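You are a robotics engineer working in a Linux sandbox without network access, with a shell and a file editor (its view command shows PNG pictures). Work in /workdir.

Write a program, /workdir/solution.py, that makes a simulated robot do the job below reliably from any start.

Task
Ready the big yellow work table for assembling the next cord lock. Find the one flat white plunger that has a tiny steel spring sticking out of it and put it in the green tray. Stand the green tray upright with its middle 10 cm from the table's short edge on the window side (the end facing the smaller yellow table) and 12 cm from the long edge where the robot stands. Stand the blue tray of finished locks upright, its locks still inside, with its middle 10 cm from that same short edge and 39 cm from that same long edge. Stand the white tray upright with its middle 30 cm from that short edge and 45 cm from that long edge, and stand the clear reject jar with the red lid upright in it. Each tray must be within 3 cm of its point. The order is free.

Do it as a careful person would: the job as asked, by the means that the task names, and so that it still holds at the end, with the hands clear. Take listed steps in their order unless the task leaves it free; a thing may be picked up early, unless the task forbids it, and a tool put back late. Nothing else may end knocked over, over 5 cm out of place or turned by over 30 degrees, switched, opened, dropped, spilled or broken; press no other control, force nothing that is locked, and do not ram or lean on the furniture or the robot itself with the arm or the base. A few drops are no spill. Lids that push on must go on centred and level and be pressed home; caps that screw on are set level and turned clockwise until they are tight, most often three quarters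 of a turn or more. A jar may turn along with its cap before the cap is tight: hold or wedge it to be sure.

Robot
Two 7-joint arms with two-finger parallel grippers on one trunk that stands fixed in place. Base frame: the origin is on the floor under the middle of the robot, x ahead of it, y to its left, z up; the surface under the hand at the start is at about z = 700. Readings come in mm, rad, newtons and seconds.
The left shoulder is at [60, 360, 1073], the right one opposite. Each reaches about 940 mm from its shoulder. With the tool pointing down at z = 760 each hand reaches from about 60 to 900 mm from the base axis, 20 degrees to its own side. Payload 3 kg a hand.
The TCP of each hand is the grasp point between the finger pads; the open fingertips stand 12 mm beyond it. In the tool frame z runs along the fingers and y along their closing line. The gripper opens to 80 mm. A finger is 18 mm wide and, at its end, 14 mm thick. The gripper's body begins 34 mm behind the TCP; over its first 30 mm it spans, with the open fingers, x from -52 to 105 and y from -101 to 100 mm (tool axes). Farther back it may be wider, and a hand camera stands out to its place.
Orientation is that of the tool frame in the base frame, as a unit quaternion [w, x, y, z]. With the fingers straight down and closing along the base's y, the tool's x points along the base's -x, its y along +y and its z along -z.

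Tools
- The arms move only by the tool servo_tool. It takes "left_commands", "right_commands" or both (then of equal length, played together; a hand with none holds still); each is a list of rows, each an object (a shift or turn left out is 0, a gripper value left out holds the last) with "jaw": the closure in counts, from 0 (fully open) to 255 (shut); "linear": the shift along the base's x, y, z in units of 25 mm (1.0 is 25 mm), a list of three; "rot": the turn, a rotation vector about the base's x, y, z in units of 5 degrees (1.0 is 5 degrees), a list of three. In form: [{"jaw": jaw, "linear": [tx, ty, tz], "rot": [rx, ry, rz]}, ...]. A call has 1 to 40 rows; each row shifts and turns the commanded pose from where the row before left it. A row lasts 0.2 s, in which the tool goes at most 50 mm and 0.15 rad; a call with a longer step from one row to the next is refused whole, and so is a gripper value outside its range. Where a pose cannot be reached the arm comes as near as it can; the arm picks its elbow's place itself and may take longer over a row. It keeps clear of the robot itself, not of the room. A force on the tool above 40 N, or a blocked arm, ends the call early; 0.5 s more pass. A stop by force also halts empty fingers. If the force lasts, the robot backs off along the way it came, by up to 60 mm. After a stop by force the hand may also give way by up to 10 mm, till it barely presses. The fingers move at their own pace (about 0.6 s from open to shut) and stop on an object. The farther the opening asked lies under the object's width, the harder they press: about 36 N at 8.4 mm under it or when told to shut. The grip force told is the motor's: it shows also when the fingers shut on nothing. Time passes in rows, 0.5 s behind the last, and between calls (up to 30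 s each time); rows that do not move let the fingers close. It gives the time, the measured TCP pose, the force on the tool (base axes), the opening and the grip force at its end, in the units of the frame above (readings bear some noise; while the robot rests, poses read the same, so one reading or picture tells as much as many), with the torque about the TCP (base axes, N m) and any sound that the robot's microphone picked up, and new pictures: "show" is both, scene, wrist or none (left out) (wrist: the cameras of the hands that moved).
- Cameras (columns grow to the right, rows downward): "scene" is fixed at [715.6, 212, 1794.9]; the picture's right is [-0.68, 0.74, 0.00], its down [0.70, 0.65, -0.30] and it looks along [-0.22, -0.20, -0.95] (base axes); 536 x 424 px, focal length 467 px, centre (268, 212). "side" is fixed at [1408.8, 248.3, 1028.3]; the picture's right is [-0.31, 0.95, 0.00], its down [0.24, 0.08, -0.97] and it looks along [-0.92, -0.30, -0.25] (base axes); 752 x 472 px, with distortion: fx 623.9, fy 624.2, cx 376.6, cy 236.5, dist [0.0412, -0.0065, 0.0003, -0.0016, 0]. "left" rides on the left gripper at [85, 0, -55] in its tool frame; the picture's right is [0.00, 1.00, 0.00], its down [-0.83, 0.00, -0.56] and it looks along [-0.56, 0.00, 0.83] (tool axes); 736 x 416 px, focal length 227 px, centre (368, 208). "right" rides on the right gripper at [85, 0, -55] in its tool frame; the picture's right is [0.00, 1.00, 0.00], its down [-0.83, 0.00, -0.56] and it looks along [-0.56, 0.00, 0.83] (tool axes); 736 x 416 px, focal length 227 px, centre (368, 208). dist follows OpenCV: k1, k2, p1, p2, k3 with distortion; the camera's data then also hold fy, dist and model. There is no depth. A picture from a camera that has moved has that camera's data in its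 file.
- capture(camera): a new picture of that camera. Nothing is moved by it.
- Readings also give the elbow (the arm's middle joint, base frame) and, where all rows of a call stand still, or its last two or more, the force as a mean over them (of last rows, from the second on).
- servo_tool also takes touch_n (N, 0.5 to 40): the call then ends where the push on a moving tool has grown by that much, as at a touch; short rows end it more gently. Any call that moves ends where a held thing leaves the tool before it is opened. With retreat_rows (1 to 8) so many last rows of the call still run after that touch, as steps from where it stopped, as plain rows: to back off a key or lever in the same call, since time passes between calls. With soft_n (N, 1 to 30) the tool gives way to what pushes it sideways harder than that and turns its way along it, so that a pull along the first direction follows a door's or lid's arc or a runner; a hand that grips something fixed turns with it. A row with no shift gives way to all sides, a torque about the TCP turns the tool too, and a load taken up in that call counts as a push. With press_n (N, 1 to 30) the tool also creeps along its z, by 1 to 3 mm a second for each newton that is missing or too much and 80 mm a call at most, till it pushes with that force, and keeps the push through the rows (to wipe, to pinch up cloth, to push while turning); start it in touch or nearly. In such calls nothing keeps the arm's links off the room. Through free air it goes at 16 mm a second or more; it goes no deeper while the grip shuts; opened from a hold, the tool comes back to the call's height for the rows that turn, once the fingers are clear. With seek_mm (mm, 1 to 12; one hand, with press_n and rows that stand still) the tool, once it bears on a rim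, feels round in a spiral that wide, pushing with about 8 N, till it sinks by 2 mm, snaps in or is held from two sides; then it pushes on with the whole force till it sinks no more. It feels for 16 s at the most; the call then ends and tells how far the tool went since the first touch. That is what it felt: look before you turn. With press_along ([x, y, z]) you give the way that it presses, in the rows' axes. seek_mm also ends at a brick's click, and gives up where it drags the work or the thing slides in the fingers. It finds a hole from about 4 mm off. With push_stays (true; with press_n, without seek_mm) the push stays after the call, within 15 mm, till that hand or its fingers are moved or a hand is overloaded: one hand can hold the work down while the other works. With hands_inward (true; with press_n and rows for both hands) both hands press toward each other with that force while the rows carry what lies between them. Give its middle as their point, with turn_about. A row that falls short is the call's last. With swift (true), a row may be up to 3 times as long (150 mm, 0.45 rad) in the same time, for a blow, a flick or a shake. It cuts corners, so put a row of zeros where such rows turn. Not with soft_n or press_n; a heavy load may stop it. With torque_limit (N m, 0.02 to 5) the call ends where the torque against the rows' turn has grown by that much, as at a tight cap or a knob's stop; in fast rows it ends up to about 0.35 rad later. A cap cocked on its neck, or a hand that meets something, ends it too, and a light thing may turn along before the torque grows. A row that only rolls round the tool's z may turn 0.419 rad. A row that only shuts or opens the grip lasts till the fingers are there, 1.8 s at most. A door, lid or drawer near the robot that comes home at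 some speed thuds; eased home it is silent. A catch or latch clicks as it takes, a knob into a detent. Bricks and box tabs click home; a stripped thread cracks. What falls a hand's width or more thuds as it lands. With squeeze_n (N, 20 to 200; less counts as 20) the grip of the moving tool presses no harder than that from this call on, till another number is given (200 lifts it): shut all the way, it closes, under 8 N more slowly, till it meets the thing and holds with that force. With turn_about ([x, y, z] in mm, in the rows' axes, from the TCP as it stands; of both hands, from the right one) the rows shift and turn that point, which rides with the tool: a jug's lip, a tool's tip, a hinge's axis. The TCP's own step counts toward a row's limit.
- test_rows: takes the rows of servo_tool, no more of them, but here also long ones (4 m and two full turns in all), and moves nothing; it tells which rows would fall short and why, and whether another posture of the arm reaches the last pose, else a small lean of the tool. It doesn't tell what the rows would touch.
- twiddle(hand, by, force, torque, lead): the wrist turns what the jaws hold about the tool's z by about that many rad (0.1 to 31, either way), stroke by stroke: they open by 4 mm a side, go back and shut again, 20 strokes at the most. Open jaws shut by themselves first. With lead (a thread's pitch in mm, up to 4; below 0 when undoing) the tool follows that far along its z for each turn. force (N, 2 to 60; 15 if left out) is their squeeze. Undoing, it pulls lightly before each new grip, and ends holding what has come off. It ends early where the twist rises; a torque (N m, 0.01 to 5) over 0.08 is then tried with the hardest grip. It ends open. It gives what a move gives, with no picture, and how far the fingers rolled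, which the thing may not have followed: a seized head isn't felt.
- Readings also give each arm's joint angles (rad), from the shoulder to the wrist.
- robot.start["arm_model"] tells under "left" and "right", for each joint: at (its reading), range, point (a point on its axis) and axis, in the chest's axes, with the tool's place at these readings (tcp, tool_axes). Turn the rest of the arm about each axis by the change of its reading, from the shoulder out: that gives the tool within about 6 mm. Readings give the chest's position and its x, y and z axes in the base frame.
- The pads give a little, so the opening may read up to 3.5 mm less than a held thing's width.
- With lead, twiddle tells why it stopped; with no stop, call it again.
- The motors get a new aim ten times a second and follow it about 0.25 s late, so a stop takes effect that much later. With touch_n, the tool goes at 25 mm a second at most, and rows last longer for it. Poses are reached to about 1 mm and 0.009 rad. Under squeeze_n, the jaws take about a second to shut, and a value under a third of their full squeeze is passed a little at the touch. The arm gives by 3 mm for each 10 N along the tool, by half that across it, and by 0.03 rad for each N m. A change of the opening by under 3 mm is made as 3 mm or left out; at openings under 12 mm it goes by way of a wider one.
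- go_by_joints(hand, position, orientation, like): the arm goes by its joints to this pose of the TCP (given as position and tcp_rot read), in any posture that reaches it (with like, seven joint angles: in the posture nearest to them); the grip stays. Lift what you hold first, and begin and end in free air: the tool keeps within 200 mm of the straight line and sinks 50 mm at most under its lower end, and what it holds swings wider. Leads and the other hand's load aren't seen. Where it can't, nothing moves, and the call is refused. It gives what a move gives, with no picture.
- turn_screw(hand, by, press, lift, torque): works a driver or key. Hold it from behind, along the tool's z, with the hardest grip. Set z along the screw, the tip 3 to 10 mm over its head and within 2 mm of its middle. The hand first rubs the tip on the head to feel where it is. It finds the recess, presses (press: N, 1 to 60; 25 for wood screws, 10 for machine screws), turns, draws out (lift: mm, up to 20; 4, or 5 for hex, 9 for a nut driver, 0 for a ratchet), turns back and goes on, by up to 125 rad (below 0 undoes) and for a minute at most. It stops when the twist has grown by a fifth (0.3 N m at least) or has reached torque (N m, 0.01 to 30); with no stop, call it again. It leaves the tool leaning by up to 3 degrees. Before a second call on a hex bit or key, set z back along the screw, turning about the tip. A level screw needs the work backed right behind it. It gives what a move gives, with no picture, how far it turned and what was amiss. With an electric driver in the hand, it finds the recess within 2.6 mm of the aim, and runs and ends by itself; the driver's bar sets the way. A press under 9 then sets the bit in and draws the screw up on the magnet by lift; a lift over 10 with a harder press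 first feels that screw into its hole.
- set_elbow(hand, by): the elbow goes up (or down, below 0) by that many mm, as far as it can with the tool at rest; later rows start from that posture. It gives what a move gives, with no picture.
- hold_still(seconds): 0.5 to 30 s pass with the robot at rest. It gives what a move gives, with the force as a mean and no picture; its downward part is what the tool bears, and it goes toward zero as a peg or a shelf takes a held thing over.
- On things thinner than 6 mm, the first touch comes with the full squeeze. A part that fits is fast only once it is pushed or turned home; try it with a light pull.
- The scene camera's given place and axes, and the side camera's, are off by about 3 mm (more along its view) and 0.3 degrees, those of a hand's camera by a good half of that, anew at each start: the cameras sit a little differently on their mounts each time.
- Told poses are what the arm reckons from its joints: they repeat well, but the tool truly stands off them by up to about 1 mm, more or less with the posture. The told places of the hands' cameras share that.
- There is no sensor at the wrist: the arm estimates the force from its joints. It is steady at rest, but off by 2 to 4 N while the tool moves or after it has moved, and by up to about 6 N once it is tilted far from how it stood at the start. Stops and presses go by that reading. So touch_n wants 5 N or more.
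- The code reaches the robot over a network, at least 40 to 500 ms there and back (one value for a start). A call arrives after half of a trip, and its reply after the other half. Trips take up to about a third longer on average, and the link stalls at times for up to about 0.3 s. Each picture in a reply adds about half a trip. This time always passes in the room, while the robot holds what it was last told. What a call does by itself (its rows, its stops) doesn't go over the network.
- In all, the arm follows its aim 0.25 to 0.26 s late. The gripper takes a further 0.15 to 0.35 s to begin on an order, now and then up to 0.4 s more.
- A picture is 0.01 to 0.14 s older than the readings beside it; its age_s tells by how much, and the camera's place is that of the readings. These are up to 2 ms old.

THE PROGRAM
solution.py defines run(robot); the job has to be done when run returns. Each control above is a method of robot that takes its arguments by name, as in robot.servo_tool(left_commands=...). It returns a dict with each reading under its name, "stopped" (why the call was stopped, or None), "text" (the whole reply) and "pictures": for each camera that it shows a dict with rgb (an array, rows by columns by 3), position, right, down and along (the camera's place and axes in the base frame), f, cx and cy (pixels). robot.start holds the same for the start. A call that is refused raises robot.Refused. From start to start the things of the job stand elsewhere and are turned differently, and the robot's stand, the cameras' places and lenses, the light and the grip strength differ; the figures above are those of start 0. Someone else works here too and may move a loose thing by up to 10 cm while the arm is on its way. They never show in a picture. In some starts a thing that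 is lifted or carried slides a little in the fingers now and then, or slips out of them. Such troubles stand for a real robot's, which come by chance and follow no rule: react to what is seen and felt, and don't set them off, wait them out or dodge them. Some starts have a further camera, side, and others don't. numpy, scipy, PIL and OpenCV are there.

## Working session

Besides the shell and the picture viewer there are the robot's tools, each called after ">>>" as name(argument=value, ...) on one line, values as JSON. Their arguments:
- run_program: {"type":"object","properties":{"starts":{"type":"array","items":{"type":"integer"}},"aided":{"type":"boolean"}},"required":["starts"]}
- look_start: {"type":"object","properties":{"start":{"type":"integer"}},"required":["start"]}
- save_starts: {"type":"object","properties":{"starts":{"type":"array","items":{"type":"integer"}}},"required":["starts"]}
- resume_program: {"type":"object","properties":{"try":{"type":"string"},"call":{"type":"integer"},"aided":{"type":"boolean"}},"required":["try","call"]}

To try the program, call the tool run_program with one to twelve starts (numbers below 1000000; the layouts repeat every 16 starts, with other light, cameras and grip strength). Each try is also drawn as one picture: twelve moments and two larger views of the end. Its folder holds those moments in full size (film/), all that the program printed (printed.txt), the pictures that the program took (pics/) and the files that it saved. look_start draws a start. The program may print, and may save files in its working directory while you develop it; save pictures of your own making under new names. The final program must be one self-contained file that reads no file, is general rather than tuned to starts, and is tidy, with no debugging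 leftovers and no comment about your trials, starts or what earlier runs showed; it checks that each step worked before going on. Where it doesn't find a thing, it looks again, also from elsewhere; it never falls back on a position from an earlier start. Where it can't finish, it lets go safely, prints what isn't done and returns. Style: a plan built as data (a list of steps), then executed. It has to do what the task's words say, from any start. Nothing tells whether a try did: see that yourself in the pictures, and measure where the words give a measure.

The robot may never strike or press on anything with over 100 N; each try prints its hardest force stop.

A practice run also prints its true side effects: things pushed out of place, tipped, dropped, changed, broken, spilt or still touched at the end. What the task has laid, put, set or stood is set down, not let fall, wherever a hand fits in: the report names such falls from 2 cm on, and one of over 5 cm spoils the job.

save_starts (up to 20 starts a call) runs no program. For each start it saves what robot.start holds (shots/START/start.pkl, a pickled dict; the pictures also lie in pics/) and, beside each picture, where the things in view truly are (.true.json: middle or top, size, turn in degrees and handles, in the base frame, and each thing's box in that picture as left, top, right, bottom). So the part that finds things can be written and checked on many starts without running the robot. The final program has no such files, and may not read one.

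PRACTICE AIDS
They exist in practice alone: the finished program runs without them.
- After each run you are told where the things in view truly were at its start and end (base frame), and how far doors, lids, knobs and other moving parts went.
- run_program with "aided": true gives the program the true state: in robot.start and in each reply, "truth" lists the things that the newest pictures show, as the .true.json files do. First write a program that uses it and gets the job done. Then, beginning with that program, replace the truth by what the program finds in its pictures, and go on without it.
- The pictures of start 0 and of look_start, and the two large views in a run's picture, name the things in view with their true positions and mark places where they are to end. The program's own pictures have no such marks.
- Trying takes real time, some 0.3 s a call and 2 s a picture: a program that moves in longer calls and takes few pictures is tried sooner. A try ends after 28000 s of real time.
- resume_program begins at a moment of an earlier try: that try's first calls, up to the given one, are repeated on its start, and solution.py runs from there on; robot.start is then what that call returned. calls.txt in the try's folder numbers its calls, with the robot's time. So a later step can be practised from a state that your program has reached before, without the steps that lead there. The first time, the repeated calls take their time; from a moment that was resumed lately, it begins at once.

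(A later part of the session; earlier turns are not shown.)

>>> run_program(starts=[96,97,98,99,100,101,102,103], aided=true)

```text
start 96: the program ran to its end; ended at 48 s after 35 calls; force stops 0; side effects: none; picture: runs/006_start96/film.png
truly, at the start (base frame, mm): cord lock plunger with a spring on it middle [230.0, 166.0, 702.0], turned -65.0 degrees; pass tray top [672.0, 267.0, 704.0], turned -90.0 degrees; green parts tray middle [672.0, 267.0, 717.0], turned -90.0 degrees; assembly spot top [310.0, 200.0, 700.0], turned -90.0 degrees; blue parts tray middle [588.0, -210.0, 717.0], turned -170.0 degrees; yellow work table top [650.0, -20.0, 700.0], turned -90.0 degrees; white parts tray middle [884.0, -105.0, 715.0], turned -127.0 degrees; reject jar middle [745.0, -270.0, 744.0], turned 73.0 degrees; reject tray top [884.0, -105.0, 704.0], turned -127.0 degrees; cord lock button middle [547.0, -187.0, 708.0], slid to -0.0 (shut 0.0, open 3.0); finished cord lock middle [548.0, -194.0, 708.0], turned 12.0 degrees; finished cord lock middle [553.0, -236.0, 708.0], turned -36.0 degrees; cord lock button middle [557.0, -230.0, 708.0], slid to -0.0 (shut 0.0, open 3.0); finished cord lock middle [410.0, -215.0, 704.0], turned 145.0 degrees; cord lock button middle [406.0, -220.0, 704.0], slid to -0.0 (shut 0.0, open 3.0); cord lock button middle [579.0, -194.0, 708.0], slid to -0.0 (shut 0.0, open 3.0)
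truly, at the end (base frame, mm): cord lock plunger with a spring on it middle [230.0, 166.0, 702.0], turned -65.0 degrees; pass tray top [672.0, 267.0, 704.0], turned -90.0 degrees; green parts tray middle [672.0, 267.0, 717.0], turned -90.0 degrees; assembly spot top [310.0, 200.0, 700.0], turned -90.0 degrees; blue parts tray middle [588.0, -210.0, 717.0], turned -170.0 degrees; yellow work table top [650.0, -20.0, 700.0], turned -90.0 degrees; white parts tray middle [884.0, -105.0, 715.0], turned -127.0 degrees; reject jar middle [745.0, -270.0, 744.0], turned 73.0 degrees; reject tray top [884.0, -105.0, 704.0], turned -127.0 degrees; finished cord lock middle [340.0, -305.0, 704.0], turned -90.0 degrees; cord lock button middle [346.0, -305.0, 704.0], slid to -0.0 (shut 0.0, open 3.0); finished cord lock middle [400.0, -320.0, 704.0], turned -6.0 degrees; cord lock button middle [401.0, -314.0, 704.0], slid to -0.0 (shut 0.0, open 3.0); finished cord lock middle [375.0, -260.0, 704.0], turned -72.0 degrees; finished cord lock middle [315.0, -245.0, 704.0], turned -74.0 degrees; cord lock button middle [321.0, -243.0, 704.0], slid to -0.0 (shut 0.0, open 3.0)
truly, parts that move: cord lock button slides from 0 (shut) to 3 (open) mm: -0 at the start, -0 to -0 on the way, -0 at the end; kitchen scale tare button slides from 0 (shut) to 2 (open) mm: -0 at the start, -0 to -0 on the way, -0 at the end
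p200 0 0 [0.2 0.2 0.4]
p150 0 0 [ 0.3  0.3 -0.4]
p120 0 0 [-0.1 -0.3 -0.4]
green 0 0 [-0.3 -0.2  0.5]
blue 0 0 [ 0.3  0.3 -0.2]
white 30 30 [0.5 0.  0.5]
reject 0 0 [ 0.7 -0.8 -0.4]

start 97: the program ran to its end; ended at 46 s after 35 calls; force stops 0; side effects: none; picture: runs/006_start97/film.png
truly, at the start (base frame, mm): cord lock plunger with a spring on it middle [247.0, 16.0, 702.0], turned 39.0 degrees; pass tray top [655.0, 142.0, 704.0], turned -90.0 degrees; green parts tray middle [655.0, 142.0, 717.0], turned -90.0 degrees; assembly spot top [310.0, 150.0, 700.0], turned -90.0 degrees; blue parts tray middle [578.0, -145.0, 717.0], turned -73.0 degrees; yellow work table top [650.0, -70.0, 700.0], turned -90.0 degrees; white parts tray middle [814.0, -103.0, 715.0], turned 131.0 degrees; reject jar middle [640.0, -323.0, 744.0], turned -56.0 degrees; reject tray top [814.0, -103.0, 704.0], turned 131.0 degrees; jar lid middle [640.0, -323.0, 784.0], turned -56.0 degrees; finished cord lock middle [607.0, -177.0, 708.0], turned 61.0 degrees; cord lock button middle [602.0, -174.0, 708.0], slid to -0.0 (shut 0.0, open 3.0); cord lock housing middle [465.0, 104.0, 704.0], turned -40.0 degrees; cord lock housing middle [490.0, 90.0, 704.0], turned 72.0 degrees; cord lock housing middle [505.0, 85.0, 704.0], turned 75.0 degrees; cord lock housing middle [488.0, 68.0, 711.0], turned 71.0 degrees
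truly, at the end (base frame, mm): cord lock plunger with a spring on it middle [247.0, 16.0, 702.0], turned 39.0 degrees; pass tray top [655.0, 142.0, 704.0], turned -90.0 degrees; green parts tray middle [655.0, 142.0, 717.0], turned -90.0 degrees; assembly spot top [310.0, 150.0, 700.0], turned -90.0 degrees; blue parts tray middle [578.0, -145.0, 717.0], turned -73.0 degrees; yellow work table top [650.0, -70.0, 700.0], turned -90.0 degrees; white parts tray middle [814.0, -103.0, 715.0], turned 131.0 degrees; reject jar middle [640.0, -323.0, 744.0], turned -56.0 degrees; reject tray top [814.0, -103.0, 704.0], turned 131.0 degrees; finished cord lock middle [340.0, -355.0, 704.0], turned -90.0 degrees; cord lock button middle [346.0, -355.0, 704.0], slid to -0.0 (shut 0.0, open 3.0); finished cord lock middle [315.0, -295.0, 704.0], turned -74.0 degrees; finished cord lock middle [375.0, -310.0, 704.0], turned -72.0 degrees; cord lock button middle [381.0, -308.0, 704.0], slid to -0.0 (shut 0.0, open 3.0); cord lock button middle [401.0, -364.0, 704.0], slid to -0.0 (shut 0.0, open 3.0); finished cord lock middle [400.0, -370.0, 704.0], turned -6.0 degrees
truly, parts that move: cord lock button slides from 0 (shut) to 3 (open) mm: -0 at the start, -0 to -0 on the way, -0 at the end; kitchen scale tare button slides from 0 (shut) to 2 (open) mm: -0 at the start, -0 to -0 on the way, -0 at the end
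p200 0 0 [-0.4 -0.1  0.6]
p150 0 0 [ 0.4 -0.5 -0.6]
p120 0 0 [0.3 0.4 0.1]
green 0 0 [0.1 0.5 0.1]
blue 0 0 [ 0.6 -0.1  0.1]
white 20 0 [ 0.  -0.6 -0.4]
reject 0 0 [0.8 0.1 0. ]

start 98: the program ran to its end; ended at 42 s after 35 calls; force stops 0; side effects: none; picture: runs/006_start98/film.png
truly, at the start (base frame, mm): cord lock plunger with a spring on it middle [248.0, 31.0, 702.0], turned -101.0 degrees; pass tray top [678.0, 143.0, 704.0], turned -90.0 degrees; green parts tray middle [678.0, 143.0, 717.0], turned -90.0 degrees; assembly spot top [310.0, 150.0, 700.0], turned -90.0 degrees; blue parts tray middle [578.0, -172.0, 717.0], turned 33.0 degrees; yellow work table top [650.0, -70.0, 700.0], turned -90.0 degrees; white parts tray middle [825.0, 26.0, 715.0], turned -25.0 degrees; reject jar middle [642.0, -329.0, 744.0], turned 94.0 degrees; reject tray top [825.0, 26.0, 704.0], turned -25.0 degrees; jar lid middle [642.0, -329.0, 784.0], turned 94.0 degrees; finished cord lock middle [555.0, -207.0, 708.0], turned -41.0 degrees; cord lock button middle [559.0, -203.0, 708.0], slid to -0.0 (shut 0.0, open 3.0); finished cord lock middle [588.0, -189.0, 708.0], turned -40.0 degrees; cord lock button middle [529.0, -176.0, 708.0], slid to -0.0 (shut 0.0, open 3.0); finished cord lock middle [534.0, -172.0, 708.0], turned 132.0 degrees; cord lock button middle [592.0, -184.0, 708.0], slid to -0.0 (shut 0.0, open 3.0)
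truly, at the end (base frame, mm): cord lock plunger with a spring on it middle [248.0, 31.0, 702.0], turned -101.0 degrees; pass tray top [678.0, 143.0, 704.0], turned -90.0 degrees; green parts tray middle [678.0, 143.0, 717.0], turned -90.0 degrees; assembly spot top [310.0, 150.0, 700.0], turned -90.0 degrees; blue parts tray middle [578.0, -172.0, 717.0], turned 33.0 degrees; yellow work table top [650.0, -70.0, 700.0], turned -90.0 degrees; white parts tray middle [825.0, 26.0, 715.0], turned -25.0 degrees; reject jar middle [642.0, -329.0, 744.0], turned 94.0 degrees; reject tray top [825.0, 26.0, 704.0], turned -25.0 degrees; finished cord lock middle [340.0, -355.0, 704.0], turned -90.0 degrees; cord lock button middle [346.0, -355.0, 704.0], slid to -0.0 (shut 0.0, open 3.0); cord lock button middle [321.0, -293.0, 704.0], slid to -0.0 (shut 0.0, open 3.0); finished cord lock middle [315.0, -295.0, 704.0], turned -74.0 degrees; finished cord lock middle [375.0, -310.0, 704.0], turned -72.0 degrees; cord lock button middle [381.0, -308.0, 704.0], slid to -0.0 (shut 0.0, open 3.0); cord lock button middle [401.0, -364.0, 704.0], slid to -0.0 (shut 0.0, open 3.0)
truly, parts that move: cord lock button slides from 0 (shut) to 3 (open) mm: -0 at the start, -0 to -0 on the way, -0 at the end; kitchen scale tare button slides from 0 (shut) to 2 (open) mm: -0 at the start, -0 to -0 on the way, -0 at the end
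p200 0 0 [-0.4 -0.2  0.3]
p150 0 0 [ 0.6  0.9 -0.1]
p120 0 0 [-0.  -0.3  0.2]
green 0 0 [ 0.3 -0.3  0.1]
white 30 0 [0.3 0.9 1.1]
blue 0 0 [-0.  -0.2 -0.3]
reject 0 0 [-0.4  0.1 -0.8]

start 99: the program ran to its end; ended at 37 s after 33 calls; force stops 0; side effects: none; picture: runs/006_start99/film.png
truly, at the start (base frame, mm): cord lock plunger with a spring on it middle [337.0, 266.0, 702.0], turned 27.0 degrees; pass tray top [721.0, 259.0, 704.0], turned -90.0 degrees; green parts tray middle [721.0, 259.0, 717.0], turned -90.0 degrees; assembly spot top [410.0, 150.0, 700.0], turned -90.0 degrees; blue parts tray middle [695.0, -204.0, 717.0], turned -171.0 degrees; yellow work table top [750.0, -70.0, 700.0], turned -90.0 degrees; white parts tray middle [913.0, -212.0, 715.0], turned -98.0 degrees; reject jar middle [778.0, -82.0, 744.0], turned -5.0 degrees; reject tray top [913.0, -212.0, 704.0], turned -98.0 degrees; spring basin middle [470.0, -104.0, 721.0], turned -90.0 degrees; coil spring middle [444.0, -133.0, 710.0], turned 100.0 degrees; toothpick middle [441.0, -127.0, 712.0], turned 118.0 degrees; toothpick middle [437.0, -129.0, 710.0], turned -98.0 degrees; finished cord lock middle [510.0, -265.0, 704.0], turned 145.0 degrees; coil spring middle [436.0, -100.0, 709.0], turned 35.0 degrees; coil spring middle [420.0, -119.0, 708.0], turned 117.0 degrees
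truly, at the end (base frame, mm): cord lock plunger with a spring on it middle [337.0, 266.0, 702.0], turned 27.0 degrees; pass tray top [721.0, 259.0, 704.0], turned -90.0 degrees; green parts tray middle [721.0, 259.0, 717.0], turned -90.0 degrees; assembly spot top [410.0, 150.0, 700.0], turned -90.0 degrees; blue parts tray middle [695.0, -204.0, 717.0], turned -171.0 degrees; yellow work table top [750.0, -70.0, 700.0], turned -90.0 degrees; white parts tray middle [913.0, -212.0, 715.0], turned -98.0 degrees; reject jar middle [778.0, -82.0, 744.0], turned -5.0 degrees; reject tray top [913.0, -212.0, 704.0], turned -98.0 degrees; finished cord lock middle [415.0, -295.0, 704.0], turned -74.0 degrees; cord lock button middle [421.0, -293.0, 704.0], slid to -0.0 (shut 0.0, open 3.0); finished cord lock middle [440.0, -355.0, 704.0], turned -90.0 degrees; cord lock button middle [446.0, -355.0, 704.0], slid to -0.0 (shut 0.0, open 3.0); finished cord lock middle [450.0, -250.0, 704.0], turned 57.0 degrees; finished cord lock middle [475.0, -310.0, 704.0], turned -72.0 degrees; cord lock button middle [481.0, -308.0, 704.0], slid to -0.0 (shut 0.0, open 3.0)
truly, parts that move: cord lock button slides from 0 (shut) to 3 (open) mm: -0 at the start, -0 to -0 on the way, -0 at the end
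p200 0 0 [-1.1 -0.2  0.7]
p150 0 0 [ 0.5  0.  -0.4]
p120 0 0 [-0.1  0.2  0. ]
green 0 0 [ 0.1  0.1 -0.2]
blue 0 0 [ 0.2  0.3 -0.1]
white 30 30 [ 0.1 -0.2 -0.1]
reject 5 0 [ 0.8  0.2 -1.7]

start 100: the program ran to its end; ended at 38 s after 35 calls; force stops 0; side effects: none; picture: runs/006_start100/film.png
truly, at the start (base frame, mm): cord lock plunger with a spring on it middle [241.0, 264.0, 702.0], turned 43.0 degrees; pass tray top [683.0, 138.0, 704.0], turned -90.0 degrees; green parts tray middle [683.0, 138.0, 717.0], turned -90.0 degrees; assembly spot top [310.0, 150.0, 700.0], turned -90.0 degrees; blue parts tray middle [510.0, -319.0, 717.0], turned -9.0 degrees; yellow work table top [650.0, -70.0, 700.0], turned -90.0 degrees; white parts tray middle [846.0, -72.0, 715.0], turned 40.0 degrees; reject jar middle [735.0, -260.0, 744.0], turned 133.0 degrees; reject tray top [846.0, -72.0, 704.0], turned 40.0 degrees; jar lid middle [735.0, -260.0, 784.0], turned 133.0 degrees; cord lock button middle [514.0, -291.0, 708.0], slid to -0.0 (shut 0.0, open 3.0); finished cord lock middle [515.0, -297.0, 708.0], turned 7.0 degrees; coil spring middle [426.0, -122.0, 705.0], turned -10.0 degrees; finished cord lock middle [551.0, -306.0, 708.0], turned 125.0 degrees; finished cord lock middle [477.0, -289.0, 708.0], turned 90.0 degrees; cord lock button middle [546.0, -310.0, 708.0], slid to -0.0 (shut 0.0, open 3.0)
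truly, at the end (base frame, mm): cord lock plunger with a spring on it middle [241.0, 264.0, 702.0], turned 43.0 degrees; pass tray top [683.0, 138.0, 704.0], turned -90.0 degrees; green parts tray middle [683.0, 138.0, 717.0], turned -90.0 degrees; assembly spot top [310.0, 150.0, 700.0], turned -90.0 degrees; blue parts tray middle [510.0, -319.0, 717.0], turned -9.0 degrees; yellow work table top [650.0, -70.0, 700.0], turned -90.0 degrees; white parts tray middle [846.0, -72.0, 715.0], turned 40.0 degrees; reject jar middle [735.0, -260.0, 744.0], turned 133.0 degrees; reject tray top [846.0, -72.0, 704.0], turned 40.0 degrees; finished cord lock middle [340.0, -355.0, 704.0], turned -90.0 degrees; cord lock button middle [346.0, -355.0, 704.0], slid to -0.0 (shut 0.0, open 3.0); cord lock button middle [321.0, -293.0, 704.0], slid to -0.0 (shut 0.0, open 3.0); finished cord lock middle [315.0, -295.0, 704.0], turned -74.0 degrees; finished cord lock middle [375.0, -310.0, 704.0], turned -72.0 degrees; finished cord lock middle [400.0, -370.0, 704.0], turned -6.0 degrees; finished cord lock middle [350.0, -250.0, 704.0], turned 57.0 degrees
truly, parts that move: cord lock button slides from 0 (shut) to 3 (open) mm: -0 at the start, -0 to -0 on the way, -0 at the end; kitchen scale tare button slides from 0 (shut) to 2 (open) mm: -0 at the start, -0 to -0 on the way, -0 at the end
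p200 0 0 [ 2.6 -1.6 55.6]
p150 0 0 [-0.9  0.6  0.1]
p120 0 0 [ 0.2 -0.5 -0.6]
green 0 0 [-0.1 -1.1  0. ]
blue 0 0 [ 0.2 -0.3 -0.5]
white 30 0 [ 0.6 -0.  -0.5]
reject 0 0 [ 0.3 -0.2  0.5]

start 101: the program ran to its end; ended at 41 s after 35 calls; force stops 0; side effects: none; picture: runs/006_start101/film.png
truly, at the start (base frame, mm): cord lock plunger with a spring on it middle [227.0, 34.0, 702.0], turned 47.0 degrees; pass tray top [681.0, 82.0, 704.0], turned -90.0 degrees; green parts tray middle [681.0, 82.0, 717.0], turned -90.0 degrees; assembly spot top [310.0, 150.0, 700.0], turned -90.0 degrees; blue parts tray middle [529.0, -333.0, 717.0], turned 11.0 degrees; yellow work table top [650.0, -70.0, 700.0], turned -90.0 degrees; white parts tray middle [737.0, -292.0, 715.0], turned 20.0 degrees; reject jar middle [580.0, -136.0, 744.0], turned 99.0 degrees; reject tray top [737.0, -292.0, 704.0], turned 20.0 degrees; jar lid middle [580.0, -136.0, 784.0], turned 99.0 degrees; finished cord lock middle [410.0, -265.0, 704.0], turned 145.0 degrees; cord lock button middle [406.0, -270.0, 704.0], slid to -0.0 (shut 0.0, open 3.0); cord lock button middle [523.0, -305.0, 708.0], slid to -0.0 (shut 0.0, open 3.0); finished cord lock middle [488.0, -316.0, 708.0], turned 110.0 degrees; cord lock button middle [482.0, -318.0, 708.0], slid to -0.0 (shut 0.0, open 3.0); coil spring middle [412.0, -142.0, 705.0], turned -70.0 degrees
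truly, at the end (base frame, mm): cord lock plunger with a spring on it middle [227.0, 34.0, 702.0], turned 47.0 degrees; pass tray top [681.0, 82.0, 704.0], turned -90.0 degrees; green parts tray middle [681.0, 82.0, 717.0], turned -90.0 degrees; assembly spot top [310.0, 150.0, 700.0], turned -90.0 degrees; blue parts tray middle [529.0, -333.0, 717.0], turned 11.0 degrees; yellow work table top [650.0, -70.0, 700.0], turned -90.0 degrees; white parts tray middle [737.0, -292.0, 715.0], turned 20.0 degrees; reject jar middle [580.0, -136.0, 744.0], turned 99.0 degrees; reject tray top [737.0, -292.0, 704.0], turned 20.0 degrees; finished cord lock middle [340.0, -355.0, 704.0], turned -90.0 degrees; cord lock button middle [346.0, -355.0, 704.0], slid to -0.0 (shut 0.0, open 3.0); cord lock button middle [321.0, -293.0, 704.0], slid to -0.0 (shut 0.0, open 3.0); finished cord lock middle [315.0, -295.0, 704.0], turned -74.0 degrees; finished cord lock middle [375.0, -310.0, 704.0], turned -72.0 degrees; cord lock button middle [381.0, -308.0, 704.0], slid to -0.0 (shut 0.0, open 3.0); cord lock button middle [401.0, -364.0, 704.0], slid to -0.0 (shut 0.0, open 3.0)
truly, parts that move: cord lock button slides from 0 (shut) to 3 (open) mm: -0 at the start, -0 to -0 on the way, -0 at the end; kitchen scale tare button slides from 0 (shut) to 2 (open) mm: -0 at the start, -0 to -0 on the way, -0 at the end
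p200 0 0 [-0.7  0.1 -0.3]
p150 0 0 [ 1.   0.2 -1. ]
p120 0 0 [-0.1 -0.1  1.4]
green 0 0 [-0.4 -0.2  0.4]
blue 0 0 [ 0.5 -0.1 -0.2]
white 0 0 [-0.4  0.2 -0.1]
reject 0 0 [ 0.3 -0.8 -0.1]

start 102: the program ran to its end; ended at 52 s after 35 calls; force stops 0; side effects: none; picture: runs/006_start102/film.png
truly, at the start (base frame, mm): cord lock plunger with a spring on it middle [366.0, 145.0, 702.0], turned -13.0 degrees; pass tray top [729.0, -23.0, 704.0], turned -90.0 degrees; green parts tray middle [729.0, -23.0, 717.0], turned -90.0 degrees; assembly spot top [310.0, 150.0, 700.0], turned -90.0 degrees; blue parts tray middle [572.0, -312.0, 717.0], turned -62.0 degrees; yellow work table top [650.0, -70.0, 700.0], turned -90.0 degrees; white parts tray middle [894.0, -308.0, 715.0], turned 126.0 degrees; reject jar middle [630.0, -140.0, 744.0], turned -92.0 degrees; reject tray top [894.0, -308.0, 704.0], turned 126.0 degrees; jar lid middle [630.0, -140.0, 784.0], turned -92.0 degrees; finished cord lock middle [539.0, -286.0, 708.0], turned -136.0 degrees; cord lock button middle [543.0, -291.0, 708.0], slid to -0.0 (shut 0.0, open 3.0); cord lock button middle [572.0, -263.0, 708.0], slid to -0.0 (shut 0.0, open 3.0); finished cord lock middle [576.0, -268.0, 708.0], turned 37.0 degrees; finished cord lock middle [554.0, -321.0, 708.0], turned -135.0 degrees; cord lock button middle [559.0, -325.0, 708.0], slid to -0.0 (shut 0.0, open 3.0)
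truly, at the end (base frame, mm): cord lock plunger with a spring on it middle [366.0, 145.0, 702.0], turned -13.0 degrees; pass tray top [729.0, -23.0, 704.0], turned -90.0 degrees; green parts tray middle [729.0, -23.0, 717.0], turned -90.0 degrees; assembly spot top [310.0, 150.0, 700.0], turned -90.0 degrees; blue parts tray middle [572.0, -312.0, 717.0], turned -62.0 degrees; yellow work table top [650.0, -70.0, 700.0], turned -90.0 degrees; white parts tray middle [894.0, -308.0, 715.0], turned 126.0 degrees; reject jar middle [630.0, -140.0, 744.0], turned -92.0 degrees; reject tray top [894.0, -308.0, 704.0], turned 126.0 degrees; finished cord lock middle [340.0, -355.0, 704.0], turned -90.0 degrees; cord lock button middle [346.0, -355.0, 704.0], slid to -0.0 (shut 0.0, open 3.0); cord lock button middle [321.0, -293.0, 704.0], slid to -0.0 (shut 0.0, open 3.0); finished cord lock middle [315.0, -295.0, 704.0], turned -74.0 degrees; finished cord lock middle [375.0, -310.0, 704.0], turned -72.0 degrees; finished cord lock middle [400.0, -370.0, 704.0], turned -6.0 degrees; finished cord lock middle [350.0, -250.0, 704.0], turned 57.0 degrees
truly, parts that move: cord lock button slides from 0 (shut) to 3 (open) mm: -0 at the start, -0 to -0 on the way, -0 at the end; kitchen scale tare button slides from 0 (shut) to 2 (open) mm: -0 at the start, -0 to -0 on the way, -0 at the end
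p200 0 0 [-0.1  0.1  0.5]
p150 0 0 [0.3 0.  0.5]
p120 0 0 [-0.   0.1 -0.5]
green 0 0 [ 0.  -0.3 -0.3]
blue 0 0 [-0.8 -1.5  0. ]
white 30 10 [ 0.  -0.4  0.7]
reject 0 0 [-0.1 -0.4  0.3]

start 103: the program ran to its end; ended at 41 s after 35 calls; force stops 0; side effects: none; picture: runs/006_start103/film.png
truly, at the start (base frame, mm): cord lock plunger with a spring on it middle [244.0, 15.0, 702.0], turned -50.0 degrees; pass tray top [735.0, 258.0, 704.0], turned -90.0 degrees; green parts tray middle [735.0, 258.0, 717.0], turned -90.0 degrees; assembly spot top [310.0, 150.0, 700.0], turned -90.0 degrees; blue parts tray middle [514.0, -277.0, 717.0], turned -178.0 degrees; yellow work table top [650.0, -70.0, 700.0], turned -90.0 degrees; white parts tray middle [671.0, -112.0, 715.0], turned 144.0 degrees; reject jar middle [723.0, -304.0, 744.0], turned 146.0 degrees; reject tray top [671.0, -112.0, 704.0], turned 144.0 degrees; finished cord lock middle [514.0, -257.0, 708.0], turned 109.0 degrees; cord lock button middle [508.0, -259.0, 708.0], slid to -0.0 (shut 0.0, open 3.0); cord lock button middle [476.0, -249.0, 708.0], slid to -0.0 (shut 0.0, open 3.0); finished cord lock middle [477.0, -255.0, 708.0], turned 4.0 degrees; cord lock button middle [546.0, -261.0, 708.0], slid to -0.0 (shut 0.0, open 3.0); finished cord lock middle [552.0, -259.0, 708.0], turned 108.0 degrees; finished cord lock middle [513.0, -300.0, 708.0], turned -163.0 degrees
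truly, at the end (base frame, mm): cord lock plunger with a spring on it middle [244.0, 15.0, 702.0], turned -50.0 degrees; pass tray top [735.0, 258.0, 704.0], turned -90.0 degrees; green parts tray middle [735.0, 258.0, 717.0], turned -90.0 degrees; assembly spot top [310.0, 150.0, 700.0], turned -90.0 degrees; blue parts tray middle [514.0, -277.0, 717.0], turned -178.0 degrees; yellow work table top [650.0, -70.0, 700.0], turned -90.0 degrees; white parts tray middle [671.0, -112.0, 715.0], turned 144.0 degrees; reject jar middle [723.0, -304.0, 744.0], turned 146.0 degrees; reject tray top [671.0, -112.0, 704.0], turned 144.0 degrees; finished cord lock middle [340.0, -355.0, 704.0], turned -90.0 degrees; cord lock button middle [346.0, -355.0, 704.0], slid to -0.0 (shut 0.0, open 3.0); finished cord lock middle [315.0, -295.0, 704.0], turned -74.0 degrees; finished cord lock middle [375.0, -310.0, 704.0], turned -72.0 degrees; finished cord lock middle [350.0, -250.0, 704.0], turned 57.0 degrees; finished cord lock middle [400.0, -370.0, 704.0], turned -6.0 degrees; finished cord lock middle [410.0, -265.0, 704.0], turned 145.0 degrees
truly, parts that move: cord lock button slides from 0 (shut) to 3 (open) mm: -0 at the start, -0 to -0 on the way, -0 at the end; kitchen scale tare button slides from 0 (shut) to 2 (open) mm: -0 at the start, -0 to -0 on the way, -0 at the end
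p200 0 0 [-0.6  0.7 -0.6]
p150 0 0 [ 0.1 -0.8  0.3]
p120 0 0 [ 1.4  1.  -0.4]
green 0 0 [-0.4 -0.6 -0.2]
blue 0 0 [-0.4 -0.6  0.3]
white 0 0 [0.5 1.2 0.5]
reject 0 0 [ 0.3 -0.5  0.3]
```

>>> run_program(starts=[104,105,106,107,108,109,110,111], aided=true)

```text
start 104: the program ran to its end; ended at 42 s after 35 calls; force stops 0; side effects: none; picture: runs/007_start104/film.png
truly, at the start (base frame, mm): cord lock plunger with a spring on it middle [939.0, -284.0, 702.0], turned -165.0 degrees; pass tray top [561.0, -315.0, 704.0], turned 90.0 degrees; green parts tray middle [561.0, -315.0, 717.0], turned 90.0 degrees; assembly spot top [890.0, -350.0, 700.0], turned 90.0 degrees; blue parts tray middle [692.0, 142.0, 717.0], turned -7.0 degrees; yellow work table top [550.0, -130.0, 700.0], turned 90.0 degrees; white parts tray middle [303.0, -202.0, 715.0], turned 15.0 degrees; reject jar middle [503.0, 173.0, 744.0], turned 102.0 degrees; reject tray top [303.0, -202.0, 704.0], turned 15.0 degrees; jar lid middle [503.0, 173.0, 784.0], turned 102.0 degrees; finished cord lock middle [651.0, 130.0, 708.0], turned -82.0 degrees; cord lock button middle [658.0, 131.0, 708.0], slid to -0.0 (shut 0.0, open 3.0); finished cord lock middle [689.0, 123.0, 708.0], turned -81.0 degrees; cord lock button middle [652.0, 171.0, 708.0], slid to -0.0 (shut 0.0, open 3.0); cord lock button middle [695.0, 124.0, 708.0], slid to -0.0 (shut 0.0, open 3.0); finished cord lock middle [658.0, 171.0, 708.0], turned 92.0 degrees
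truly, at the end (base frame, mm): cord lock plunger with a spring on it middle [939.0, -284.0, 702.0], turned -165.0 degrees; pass tray top [561.0, -315.0, 704.0], turned 90.0 degrees; green parts tray middle [561.0, -315.0, 717.0], turned 90.0 degrees; assembly spot top [890.0, -350.0, 700.0], turned 90.0 degrees; blue parts tray middle [692.0, 142.0, 717.0], turned -7.0 degrees; yellow work table top [550.0, -130.0, 700.0], turned 90.0 degrees; white parts tray middle [303.0, -202.0, 715.0], turned 15.0 degrees; reject jar middle [503.0, 173.0, 744.0], turned 102.0 degrees; reject tray top [303.0, -202.0, 704.0], turned 15.0 degrees; tissue pack middle [290.0, -400.0, 737.0]; jar lid middle [503.0, 173.0, 784.0], turned 102.0 degrees; kitchen scale tare button middle [534.0, 255.0, 719.0], slid to -0.0 (shut 0.0, open 2.0); rubber stamp middle [530.0, 470.0, 734.0], turned -95.0 degrees
truly, parts that move: cord lock button slides from 0 (shut) to 3 (open) mm: -0 at the start, -0 to -0 on the way, -0 at the end; kitchen scale tare button slides from 0 (shut) to 2 (open) mm: -0 at the start, -0 to -0 on the way, -0 at the end
blue 0 0 [1.  0.2 0.6]
reject 0 0 [-0.1  0.3 -0.5]
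p200 30 50 [0.1 0.6 0.6]
p150 30 90 [0.2 0.2 0.4]
p120 30 100 [ 0.  -0.6 -0.7]
green 0 0 [1.2 0.4 0.6]
white 0 0 [-0.4 -0.2  0.7]

start 105: the program ran to its end; ended at 36 s after 35 calls; force stops 0; side effects: none; picture: runs/007_start105/film.png
truly, at the start (base frame, mm): cord lock plunger with a spring on it middle [298.0, 43.0, 702.0], turned -12.0 degrees; pass tray top [624.0, 257.0, 704.0], turned -90.0 degrees; green parts tray middle [624.0, 257.0, 717.0], turned -90.0 degrees; assembly spot top [310.0, 150.0, 700.0], turned -90.0 degrees; blue parts tray middle [564.0, -303.0, 717.0], turned -5.0 degrees; yellow work table top [650.0, -70.0, 700.0], turned -90.0 degrees; white parts tray middle [815.0, -137.0, 715.0], turned -64.0 degrees; reject jar middle [617.0, -156.0, 744.0], turned 169.0 degrees; reject tray top [815.0, -137.0, 704.0], turned -64.0 degrees; jar lid middle [617.0, -156.0, 784.0], turned 169.0 degrees; cord lock button middle [566.0, -274.0, 708.0], slid to -0.0 (shut 0.0, open 3.0); finished cord lock middle [604.0, -288.0, 708.0], turned 129.0 degrees; finished cord lock middle [567.0, -281.0, 708.0], turned 10.0 degrees; cord lock button middle [599.0, -292.0, 708.0], slid to -0.0 (shut 0.0, open 3.0); finished cord lock middle [529.0, -275.0, 708.0], turned 94.0 degrees; cord lock button middle [523.0, -276.0, 708.0], slid to -0.0 (shut 0.0, open 3.0)
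truly, at the end (base frame, mm): cord lock plunger with a spring on it middle [298.0, 43.0, 702.0], turned -12.0 degrees; pass tray top [624.0, 257.0, 704.0], turned -90.0 degrees; green parts tray middle [624.0, 257.0, 717.0], turned -90.0 degrees; assembly spot top [310.0, 150.0, 700.0], turned -90.0 degrees; blue parts tray middle [564.0, -303.0, 717.0], turned -5.0 degrees; yellow work table top [650.0, -70.0, 700.0], turned -90.0 degrees; white parts tray middle [815.0, -137.0, 715.0], turned -64.0 degrees; reject jar middle [617.0, -156.0, 744.0], turned 169.0 degrees; reject tray top [815.0, -137.0, 704.0], turned -64.0 degrees; finished cord lock middle [340.0, -355.0, 704.0], turned -90.0 degrees; cord lock button middle [346.0, -355.0, 704.0], slid to -0.0 (shut 0.0, open 3.0); cord lock button middle [321.0, -293.0, 704.0], slid to -0.0 (shut 0.0, open 3.0); finished cord lock middle [315.0, -295.0, 704.0], turned -74.0 degrees; finished cord lock middle [375.0, -310.0, 704.0], turned -72.0 degrees; cord lock button middle [381.0, -308.0, 704.0], slid to -0.0 (shut 0.0, open 3.0); cord lock button middle [401.0, -364.0, 704.0], slid to -0.0 (shut 0.0, open 3.0)
truly, parts that move: cord lock button slides from 0 (shut) to 3 (open) mm: -0 at the start, -0 to -0 on the way, -0 at the end
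p200 0 0 [-0.1 -0.4  0.1]
p150 0 0 [0.8 1.1 0.4]
p120 0 0 [-0.8 -1.  -0.1]
green 0 0 [ 0.3  0.1 -0.4]
blue 0 0 [ 0.5 -0.   0.9]
white 15 0 [-0.6 -0.7 -1. ]
reject 0 0 [0.  0.3 0.1]

start 106: the program ran to its end; ended at 48 s after 35 calls; force stops 0; side effects: none; picture: runs/007_start106/film.png
truly, at the start (base frame, mm): cord lock plunger with a spring on it middle [233.0, 92.0, 702.0], turned -148.0 degrees; pass tray top [657.0, -38.0, 704.0], turned -90.0 degrees; green parts tray middle [657.0, -38.0, 717.0], turned -90.0 degrees; assembly spot top [310.0, 150.0, 700.0], turned -90.0 degrees; blue parts tray middle [501.0, -320.0, 717.0], turned -179.0 degrees; yellow work table top [650.0, -70.0, 700.0], turned -90.0 degrees; white parts tray middle [842.0, -334.0, 715.0], turned -104.0 degrees; reject jar middle [685.0, -364.0, 744.0], turned -128.0 degrees; reject tray top [842.0, -334.0, 704.0], turned -104.0 degrees; jar lid middle [685.0, -364.0, 784.0], turned -128.0 degrees; finished cord lock middle [539.0, -303.0, 708.0], turned 106.0 degrees; cord lock button middle [533.0, -304.0, 708.0], slid to -0.0 (shut 0.0, open 3.0); cord lock button middle [545.0, -343.0, 708.0], slid to -0.0 (shut 0.0, open 3.0); finished cord lock middle [538.0, -344.0, 708.0], turned -81.0 degrees; finished cord lock middle [501.0, -300.0, 708.0], turned 107.0 degrees; cord lock button middle [495.0, -302.0, 708.0], slid to -0.0 (shut 0.0, open 3.0)
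truly, at the end (base frame, mm): cord lock plunger with a spring on it middle [233.0, 92.0, 702.0], turned -148.0 degrees; pass tray top [657.0, -38.0, 704.0], turned -90.0 degrees; green parts tray middle [657.0, -38.0, 717.0], turned -90.0 degrees; assembly spot top [310.0, 150.0, 700.0], turned -90.0 degrees; blue parts tray middle [501.0, -320.0, 717.0], turned -179.0 degrees; yellow work table top [650.0, -70.0, 700.0], turned -90.0 degrees; white parts tray middle [842.0, -334.0, 715.0], turned -104.0 degrees; reject jar middle [685.0, -364.0, 744.0], turned -128.0 degrees; reject tray top [842.0, -334.0, 704.0], turned -104.0 degrees; finished cord lock middle [340.0, -355.0, 704.0], turned -90.0 degrees; cord lock button middle [346.0, -355.0, 704.0], slid to -0.0 (shut 0.0, open 3.0); cord lock button middle [321.0, -293.0, 704.0], slid to -0.0 (shut 0.0, open 3.0); finished cord lock middle [315.0, -295.0, 704.0], turned -74.0 degrees; finished cord lock middle [375.0, -310.0, 704.0], turned -72.0 degrees; finished cord lock middle [400.0, -370.0, 704.0], turned -6.0 degrees; finished cord lock middle [350.0, -250.0, 704.0], turned 57.0 degrees
truly, parts that move: cord lock button slides from 0 (shut) to 3 (open) mm: -0 at the start, -0 to -0 on the way, -0 at the end; kitchen scale tare button slides from 0 (shut) to 2 (open) mm: -0 at the start, -0 to -0 on the way, -0 at the end
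p200 0 0 [ 0.1  0.3 -0.2]
p150 0 0 [ 0.   0.3 -0.1]
p120 0 0 [0.8 0.2 0.4]
green 0 0 [-0.2 -0.3  1. ]
blue 0 0 [ 0.6  0.5 -0.6]
white 15 0 [-0.4  0.2  0.5]
reject 0 0 [ 0.3 -0.5 -0.2]

start 107: the program ran to its end; ended at 38 s after 35 calls; force stops 0; side effects: none; picture: runs/007_start107/film.png
truly, at the start (base frame, mm): cord lock plunger with a spring on it middle [303.0, 107.0, 702.0], turned -26.0 degrees; pass tray top [680.0, 140.0, 704.0], turned -90.0 degrees; green parts tray middle [680.0, 140.0, 717.0], turned -90.0 degrees; assembly spot top [360.0, 200.0, 700.0], turned -90.0 degrees; blue parts tray middle [645.0, -114.0, 717.0], turned 126.0 degrees; yellow work table top [700.0, -20.0, 700.0], turned -90.0 degrees; white parts tray middle [870.0, -138.0, 715.0], turned 69.0 degrees; reject jar middle [760.0, -272.0, 744.0], turned 142.0 degrees; reject tray top [870.0, -138.0, 704.0], turned 69.0 degrees; cord lock housing middle [492.0, 150.0, 704.0], turned 149.0 degrees; cord lock plunger middle [458.0, 159.0, 702.0], turned 98.0 degrees; cord lock housing middle [515.0, 154.0, 704.0], turned -40.0 degrees; cord lock plunger middle [444.0, 162.0, 702.0], turned 94.0 degrees; cord lock plunger middle [424.0, 168.0, 702.0], turned -36.0 degrees; cord lock plunger middle [460.0, 139.0, 702.0], turned 79.0 degrees; cord lock plunger middle [480.0, 135.0, 702.0], turned 8.0 degrees
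truly, at the end (base frame, mm): cord lock plunger with a spring on it middle [303.0, 107.0, 702.0], turned -26.0 degrees; pass tray top [680.0, 140.0, 704.0], turned -90.0 degrees; green parts tray middle [680.0, 140.0, 717.0], turned -90.0 degrees; assembly spot top [360.0, 200.0, 700.0], turned -90.0 degrees; blue parts tray middle [645.0, -114.0, 717.0], turned 126.0 degrees; yellow work table top [700.0, -20.0, 700.0], turned -90.0 degrees; white parts tray middle [870.0, -138.0, 715.0], turned 69.0 degrees; reject jar middle [760.0, -272.0, 744.0], turned 142.0 degrees; reject tray top [870.0, -138.0, 704.0], turned 69.0 degrees; finished cord lock middle [390.0, -305.0, 704.0], turned -90.0 degrees; finished cord lock middle [365.0, -245.0, 704.0], turned -74.0 degrees; finished cord lock middle [425.0, -260.0, 704.0], turned -72.0 degrees; finished cord lock middle [450.0, -320.0, 704.0], turned -6.0 degrees; cord lock button middle [451.0, -314.0, 704.0], slid to -0.0 (shut 0.0, open 3.0); parts scoop middle [400.0, -460.0, 716.0], turned -75.0 degrees; finished cord lock middle [400.0, -200.0, 704.0], turned 57.0 degrees
truly, parts that move: cord lock button slides from 0 (shut) to 3 (open) mm: -0 at the start, -0 to -0 on the way, -0 at the end; kitchen scale tare button slides from 0 (shut) to 2 (open) mm: -0 at the start, -0 to -0 on the way, -0 at the end
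p200 0 0 [0.  0.3 0.6]
p150 0 0 [ 0.  -0.3 -0.5]
p120 0 0 [ 0.3  0.1 -0.2]
green 0 0 [-0.8 -0.5  0. ]
blue 0 0 [ 0.1  0.7 -1. ]
white 30 20 [ 0.4 -0.1 -0.4]
reject 0 0 [ 1.1  0.3 -0.4]

start 108: the program ran to its end; ended at 37 s after 35 calls; force stops 0; side effects: none; picture: runs/007_start108/film.png
truly, at the start (base frame, mm): cord lock plunger with a spring on it middle [377.0, 142.0, 702.0], turned -20.0 degrees; pass tray top [607.0, -28.0, 704.0], turned -90.0 degrees; green parts tray middle [607.0, -28.0, 717.0], turned -90.0 degrees; assembly spot top [310.0, 150.0, 700.0], turned -90.0 degrees; blue parts tray middle [603.0, -289.0, 717.0], turned 3.0 degrees; yellow work table top [650.0, -70.0, 700.0], turned -90.0 degrees; white parts tray middle [788.0, -57.0, 715.0], turned 39.0 degrees; reject jar middle [635.0, -156.0, 744.0], turned 72.0 degrees; reject tray top [788.0, -57.0, 704.0], turned 39.0 degrees; jar lid middle [635.0, -156.0, 784.0], turned 72.0 degrees; cord lock housing middle [465.0, 104.0, 704.0], turned -40.0 degrees; cord lock housing middle [490.0, 90.0, 704.0], turned 72.0 degrees; cord lock housing middle [442.0, 100.0, 704.0], turned 149.0 degrees; cord lock housing middle [505.0, 85.0, 704.0], turned 75.0 degrees; cord lock plunger middle [408.0, 109.0, 702.0], turned 98.0 degrees; cord lock housing middle [488.0, 68.0, 711.0], turned 71.0 degrees
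truly, at the end (base frame, mm): cord lock plunger with a spring on it middle [377.0, 142.0, 702.0], turned -20.0 degrees; pass tray top [607.0, -28.0, 704.0], turned -90.0 degrees; green parts tray middle [607.0, -28.0, 717.0], turned -90.0 degrees; assembly spot top [310.0, 150.0, 700.0], turned -90.0 degrees; blue parts tray middle [603.0, -289.0, 717.0], turned 3.0 degrees; yellow work table top [650.0, -70.0, 700.0], turned -90.0 degrees; white parts tray middle [788.0, -57.0, 715.0], turned 39.0 degrees; reject jar middle [635.0, -156.0, 744.0], turned 72.0 degrees; reject tray top [788.0, -57.0, 704.0], turned 39.0 degrees; finished cord lock middle [340.0, -355.0, 704.0], turned -90.0 degrees; cord lock button middle [346.0, -355.0, 704.0], slid to -0.0 (shut 0.0, open 3.0); cord lock button middle [321.0, -293.0, 704.0], slid to -0.0 (shut 0.0, open 3.0); finished cord lock middle [315.0, -295.0, 704.0], turned -74.0 degrees; finished cord lock middle [375.0, -310.0, 704.0], turned -72.0 degrees; cord lock button middle [381.0, -308.0, 704.0], slid to -0.0 (shut 0.0, open 3.0); cord lock button middle [401.0, -364.0, 704.0], slid to -0.0 (shut 0.0, open 3.0)
truly, parts that move: cord lock button slides from 0 (shut) to 3 (open) mm: -0 at the start, -0 to -0 on the way, -0 at the end
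p200 0 0 [-0.5  0.3 -0.4]
p150 0 0 [ 0.1 -0.3  0.4]
p120 0 0 [ 0.2 -0.3 -0.6]
green 0 0 [-0.1  0.6 -0.8]
blue 0 0 [ 0.4 -0.2  0.4]
white 10 0 [-0.   0.3 -0.2]
reject 0 0 [0.6 0.6 0.4]

start 109: the program ran to its end; ended at 38 s after 35 calls; force stops 0; side effects: none; picture: runs/007_start109/film.png
truly, at the start (base frame, mm): cord lock plunger with a spring on it middle [294.0, 67.0, 702.0], turned 113.0 degrees; pass tray top [651.0, 254.0, 704.0], turned -90.0 degrees; green parts tray middle [651.0, 254.0, 717.0], turned -90.0 degrees; assembly spot top [310.0, 150.0, 700.0], turned -90.0 degrees; blue parts tray middle [538.0, -284.0, 717.0], turned 7.0 degrees; yellow work table top [650.0, -70.0, 700.0], turned -90.0 degrees; white parts tray middle [734.0, -38.0, 715.0], turned 113.0 degrees; reject jar middle [722.0, -365.0, 744.0], turned 76.0 degrees; reject tray top [734.0, -38.0, 704.0], turned 113.0 degrees; finished cord lock middle [574.0, -260.0, 708.0], turned 142.0 degrees; cord lock button middle [570.0, -265.0, 708.0], slid to -0.0 (shut 0.0, open 3.0); cord lock button middle [534.0, -255.0, 708.0], slid to -0.0 (shut 0.0, open 3.0); finished cord lock middle [536.0, -261.0, 708.0], turned 23.0 degrees; cord lock button middle [546.0, -301.0, 708.0], slid to -0.0 (shut 0.0, open 3.0); finished cord lock middle [577.0, -302.0, 708.0], turned -171.0 degrees; finished cord lock middle [498.0, -265.0, 708.0], turned 106.0 degrees
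truly, at the end (base frame, mm): cord lock plunger with a spring on it middle [294.0, 67.0, 702.0], turned 113.0 degrees; pass tray top [651.0, 254.0, 704.0], turned -90.0 degrees; green parts tray middle [651.0, 254.0, 717.0], turned -90.0 degrees; assembly spot top [310.0, 150.0, 700.0], turned -90.0 degrees; blue parts tray middle [538.0, -284.0, 717.0], turned 7.0 degrees; yellow work table top [650.0, -70.0, 700.0], turned -90.0 degrees; white parts tray middle [734.0, -38.0, 715.0], turned 113.0 degrees; reject jar middle [722.0, -365.0, 744.0], turned 76.0 degrees; reject tray top [734.0, -38.0, 704.0], turned 113.0 degrees; finished cord lock middle [340.0, -355.0, 704.0], turned -90.0 degrees; cord lock button middle [346.0, -355.0, 704.0], slid to -0.0 (shut 0.0, open 3.0); cord lock button middle [321.0, -293.0, 704.0], slid to -0.0 (shut 0.0, open 3.0); finished cord lock middle [315.0, -295.0, 704.0], turned -74.0 degrees; finished cord lock middle [375.0, -310.0, 704.0], turned -72.0 degrees; cord lock button middle [381.0, -308.0, 704.0], slid to -0.0 (shut 0.0, open 3.0); finished cord lock middle [350.0, -250.0, 704.0], turned 57.0 degrees
truly, parts that move: cord lock button slides from 0 (shut) to 3 (open) mm: -0 at the start, -0 to -0 on the way, -0 at the end; kitchen scale tare button slides from 0 (shut) to 2 (open) mm: -0 at the start, -0 to -0 on the way, -0 at the end
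p200 0 0 [ 0.1 -0.8 -0.4]
p150 0 0 [-0.2  1.3  0.4]
p120 0 0 [ 0.5 -0.4  0.3]
green 0 0 [-0.4 -0.2  0.5]
blue 0 0 [0.4 0.4 0.1]
white 0 0 [0.5 0.7 0.6]
reject 0 0 [ 0.2  0.5 -0.3]

start 110: the program ran to its end; ended at 45 s after 35 calls; force stops 0; side effects: none; picture: runs/007_start110/film.png
truly, at the start (base frame, mm): cord lock plunger with a spring on it middle [308.0, 87.0, 702.0], turned 35.0 degrees; pass tray top [713.0, 218.0, 704.0], turned -90.0 degrees; green parts tray middle [713.0, 218.0, 717.0], turned -90.0 degrees; assembly spot top [310.0, 200.0, 700.0], turned -90.0 degrees; blue parts tray middle [520.0, -271.0, 717.0], turned 173.0 degrees; yellow work table top [650.0, -20.0, 700.0], turned -90.0 degrees; white parts tray middle [699.0, -111.0, 715.0], turned -4.0 degrees; reject jar middle [705.0, -251.0, 744.0], turned 166.0 degrees; reject tray top [699.0, -111.0, 704.0], turned -4.0 degrees; cord lock button middle [487.0, -237.0, 708.0], slid to -0.0 (shut 0.0, open 3.0); finished cord lock middle [486.0, -244.0, 708.0], turned -5.0 degrees; jar lid middle [705.0, -251.0, 784.0], turned 166.0 degrees; finished cord lock middle [523.0, -252.0, 708.0], turned 100.0 degrees; cord lock button middle [517.0, -253.0, 708.0], slid to -0.0 (shut 0.0, open 3.0); cord lock button middle [554.0, -260.0, 708.0], slid to -0.0 (shut 0.0, open 3.0); finished cord lock middle [560.0, -259.0, 708.0], turned 99.0 degrees
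truly, at the end (base frame, mm): cord lock plunger with a spring on it middle [308.0, 87.0, 702.0], turned 35.0 degrees; pass tray top [713.0, 218.0, 704.0], turned -90.0 degrees; green parts tray middle [713.0, 218.0, 717.0], turned -90.0 degrees; assembly spot top [310.0, 200.0, 700.0], turned -90.0 degrees; blue parts tray middle [520.0, -271.0, 717.0], turned 173.0 degrees; yellow work table top [650.0, -20.0, 700.0], turned -90.0 degrees; white parts tray middle [699.0, -111.0, 715.0], turned -4.0 degrees; reject jar middle [705.0, -251.0, 744.0], turned 166.0 degrees; reject tray top [699.0, -111.0, 704.0], turned -4.0 degrees; finished cord lock middle [340.0, -305.0, 704.0], turned -90.0 degrees; cord lock button middle [346.0, -305.0, 704.0], slid to -0.0 (shut 0.0, open 3.0); finished cord lock middle [400.0, -320.0, 704.0], turned -6.0 degrees; finished cord lock middle [375.0, -260.0, 704.0], turned -72.0 degrees; finished cord lock middle [315.0, -245.0, 704.0], turned -74.0 degrees; cord lock button middle [321.0, -243.0, 704.0], slid to -0.0 (shut 0.0, open 3.0); cord lock button middle [381.0, -258.0, 704.0], slid to -0.0 (shut 0.0, open 3.0)
truly, parts that move: cord lock button slides from 0 (shut) to 3 (open) mm: -0 at the start, -0 to -0 on the way, -0 at the end; kitchen scale tare button slides from 0 (shut) to 2 (open) mm: -0 at the start, -0 to -0 on the way, -0 at the end
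p200 0 0 [-0.4  0.4  0.3]
p150 0 0 [ 0.7 -0.3 -0.6]
p120 0 0 [0.5 0.7 0.2]
green 0 0 [ 0.  -0.2 -0.9]
blue 0 0 [0.9 0.1 0.8]
white 0 0 [-0.  -0.4 -0.6]
reject 0 0 [ 0.1 -0.8 -0.8]

start 111: the program ran to its end; ended at 43 s after 35 calls; force stops 0; side effects: none; picture: runs/007_start111/film.png
truly, at the start (base frame, mm): cord lock plunger with a spring on it middle [249.0, 207.0, 702.0], turned 47.0 degrees; pass tray top [694.0, 277.0, 704.0], turned -90.0 degrees; green parts tray middle [694.0, 277.0, 717.0], turned -90.0 degrees; assembly spot top [310.0, 200.0, 700.0], turned -90.0 degrees; blue parts tray middle [602.0, -286.0, 717.0], turned 178.0 degrees; yellow work table top [650.0, -20.0, 700.0], turned -90.0 degrees; white parts tray middle [892.0, -138.0, 715.0], turned -117.0 degrees; reject jar middle [612.0, -75.0, 744.0], turned -159.0 degrees; reject tray top [892.0, -138.0, 704.0], turned -117.0 degrees; jar lid middle [612.0, -75.0, 784.0], turned -159.0 degrees; cord lock housing middle [505.0, 135.0, 704.0], turned 75.0 degrees; cord lock button middle [566.0, -255.0, 708.0], slid to -0.0 (shut 0.0, open 3.0); cord lock plunger middle [524.0, 124.0, 702.0], turned 4.0 degrees; cord lock housing middle [490.0, 140.0, 704.0], turned 72.0 degrees; finished cord lock middle [566.0, -261.0, 708.0], turned -1.0 degrees; cord lock housing middle [465.0, 154.0, 704.0], turned -40.0 degrees
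truly, at the end (base frame, mm): cord lock plunger with a spring on it middle [249.0, 207.0, 702.0], turned 47.0 degrees; pass tray top [694.0, 277.0, 704.0], turned -90.0 degrees; green parts tray middle [694.0, 277.0, 717.0], turned -90.0 degrees; assembly spot top [310.0, 200.0, 700.0], turned -90.0 degrees; blue parts tray middle [602.0, -286.0, 717.0], turned 178.0 degrees; yellow work table top [650.0, -20.0, 700.0], turned -90.0 degrees; white parts tray middle [892.0, -138.0, 715.0], turned -117.0 degrees; reject jar middle [612.0, -75.0, 744.0], turned -159.0 degrees; reject tray top [892.0, -138.0, 704.0], turned -117.0 degrees; finished cord lock middle [340.0, -305.0, 704.0], turned -90.0 degrees; cord lock button middle [346.0, -305.0, 704.0], slid to -0.0 (shut 0.0, open 3.0); finished cord lock middle [400.0, -320.0, 704.0], turned -6.0 degrees; finished cord lock middle [375.0, -260.0, 704.0], turned -72.0 degrees; finished cord lock middle [315.0, -245.0, 704.0], turned -74.0 degrees; cord lock button middle [321.0, -243.0, 704.0], slid to -0.0 (shut 0.0, open 3.0); parts scoop middle [350.0, -460.0, 716.0], turned -75.0 degrees
truly, parts that move: cord lock button slides from 0 (shut) to 3 (open) mm: -0 at the start, -0 to -0 on the way, -0 at the end; kitchen scale tare button slides from 0 (shut) to 2 (open) mm: -0 at the start, -0 to -0 on the way, -0 at the end
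p200 0 0 [ 0.3 -1.   0.3]
p150 0 0 [ 0.3  0.3 -0.4]
p120 0 0 [-0.3  0.1  0.1]
green 0 0 [ 0.5  0.9 -1. ]
blue 0 0 [ 0.9 -0.6  0.5]
white 30 40 [ 0.2 -0.9  0.1]
reject 0 0 [-0.1  0.6 -0.4]
```

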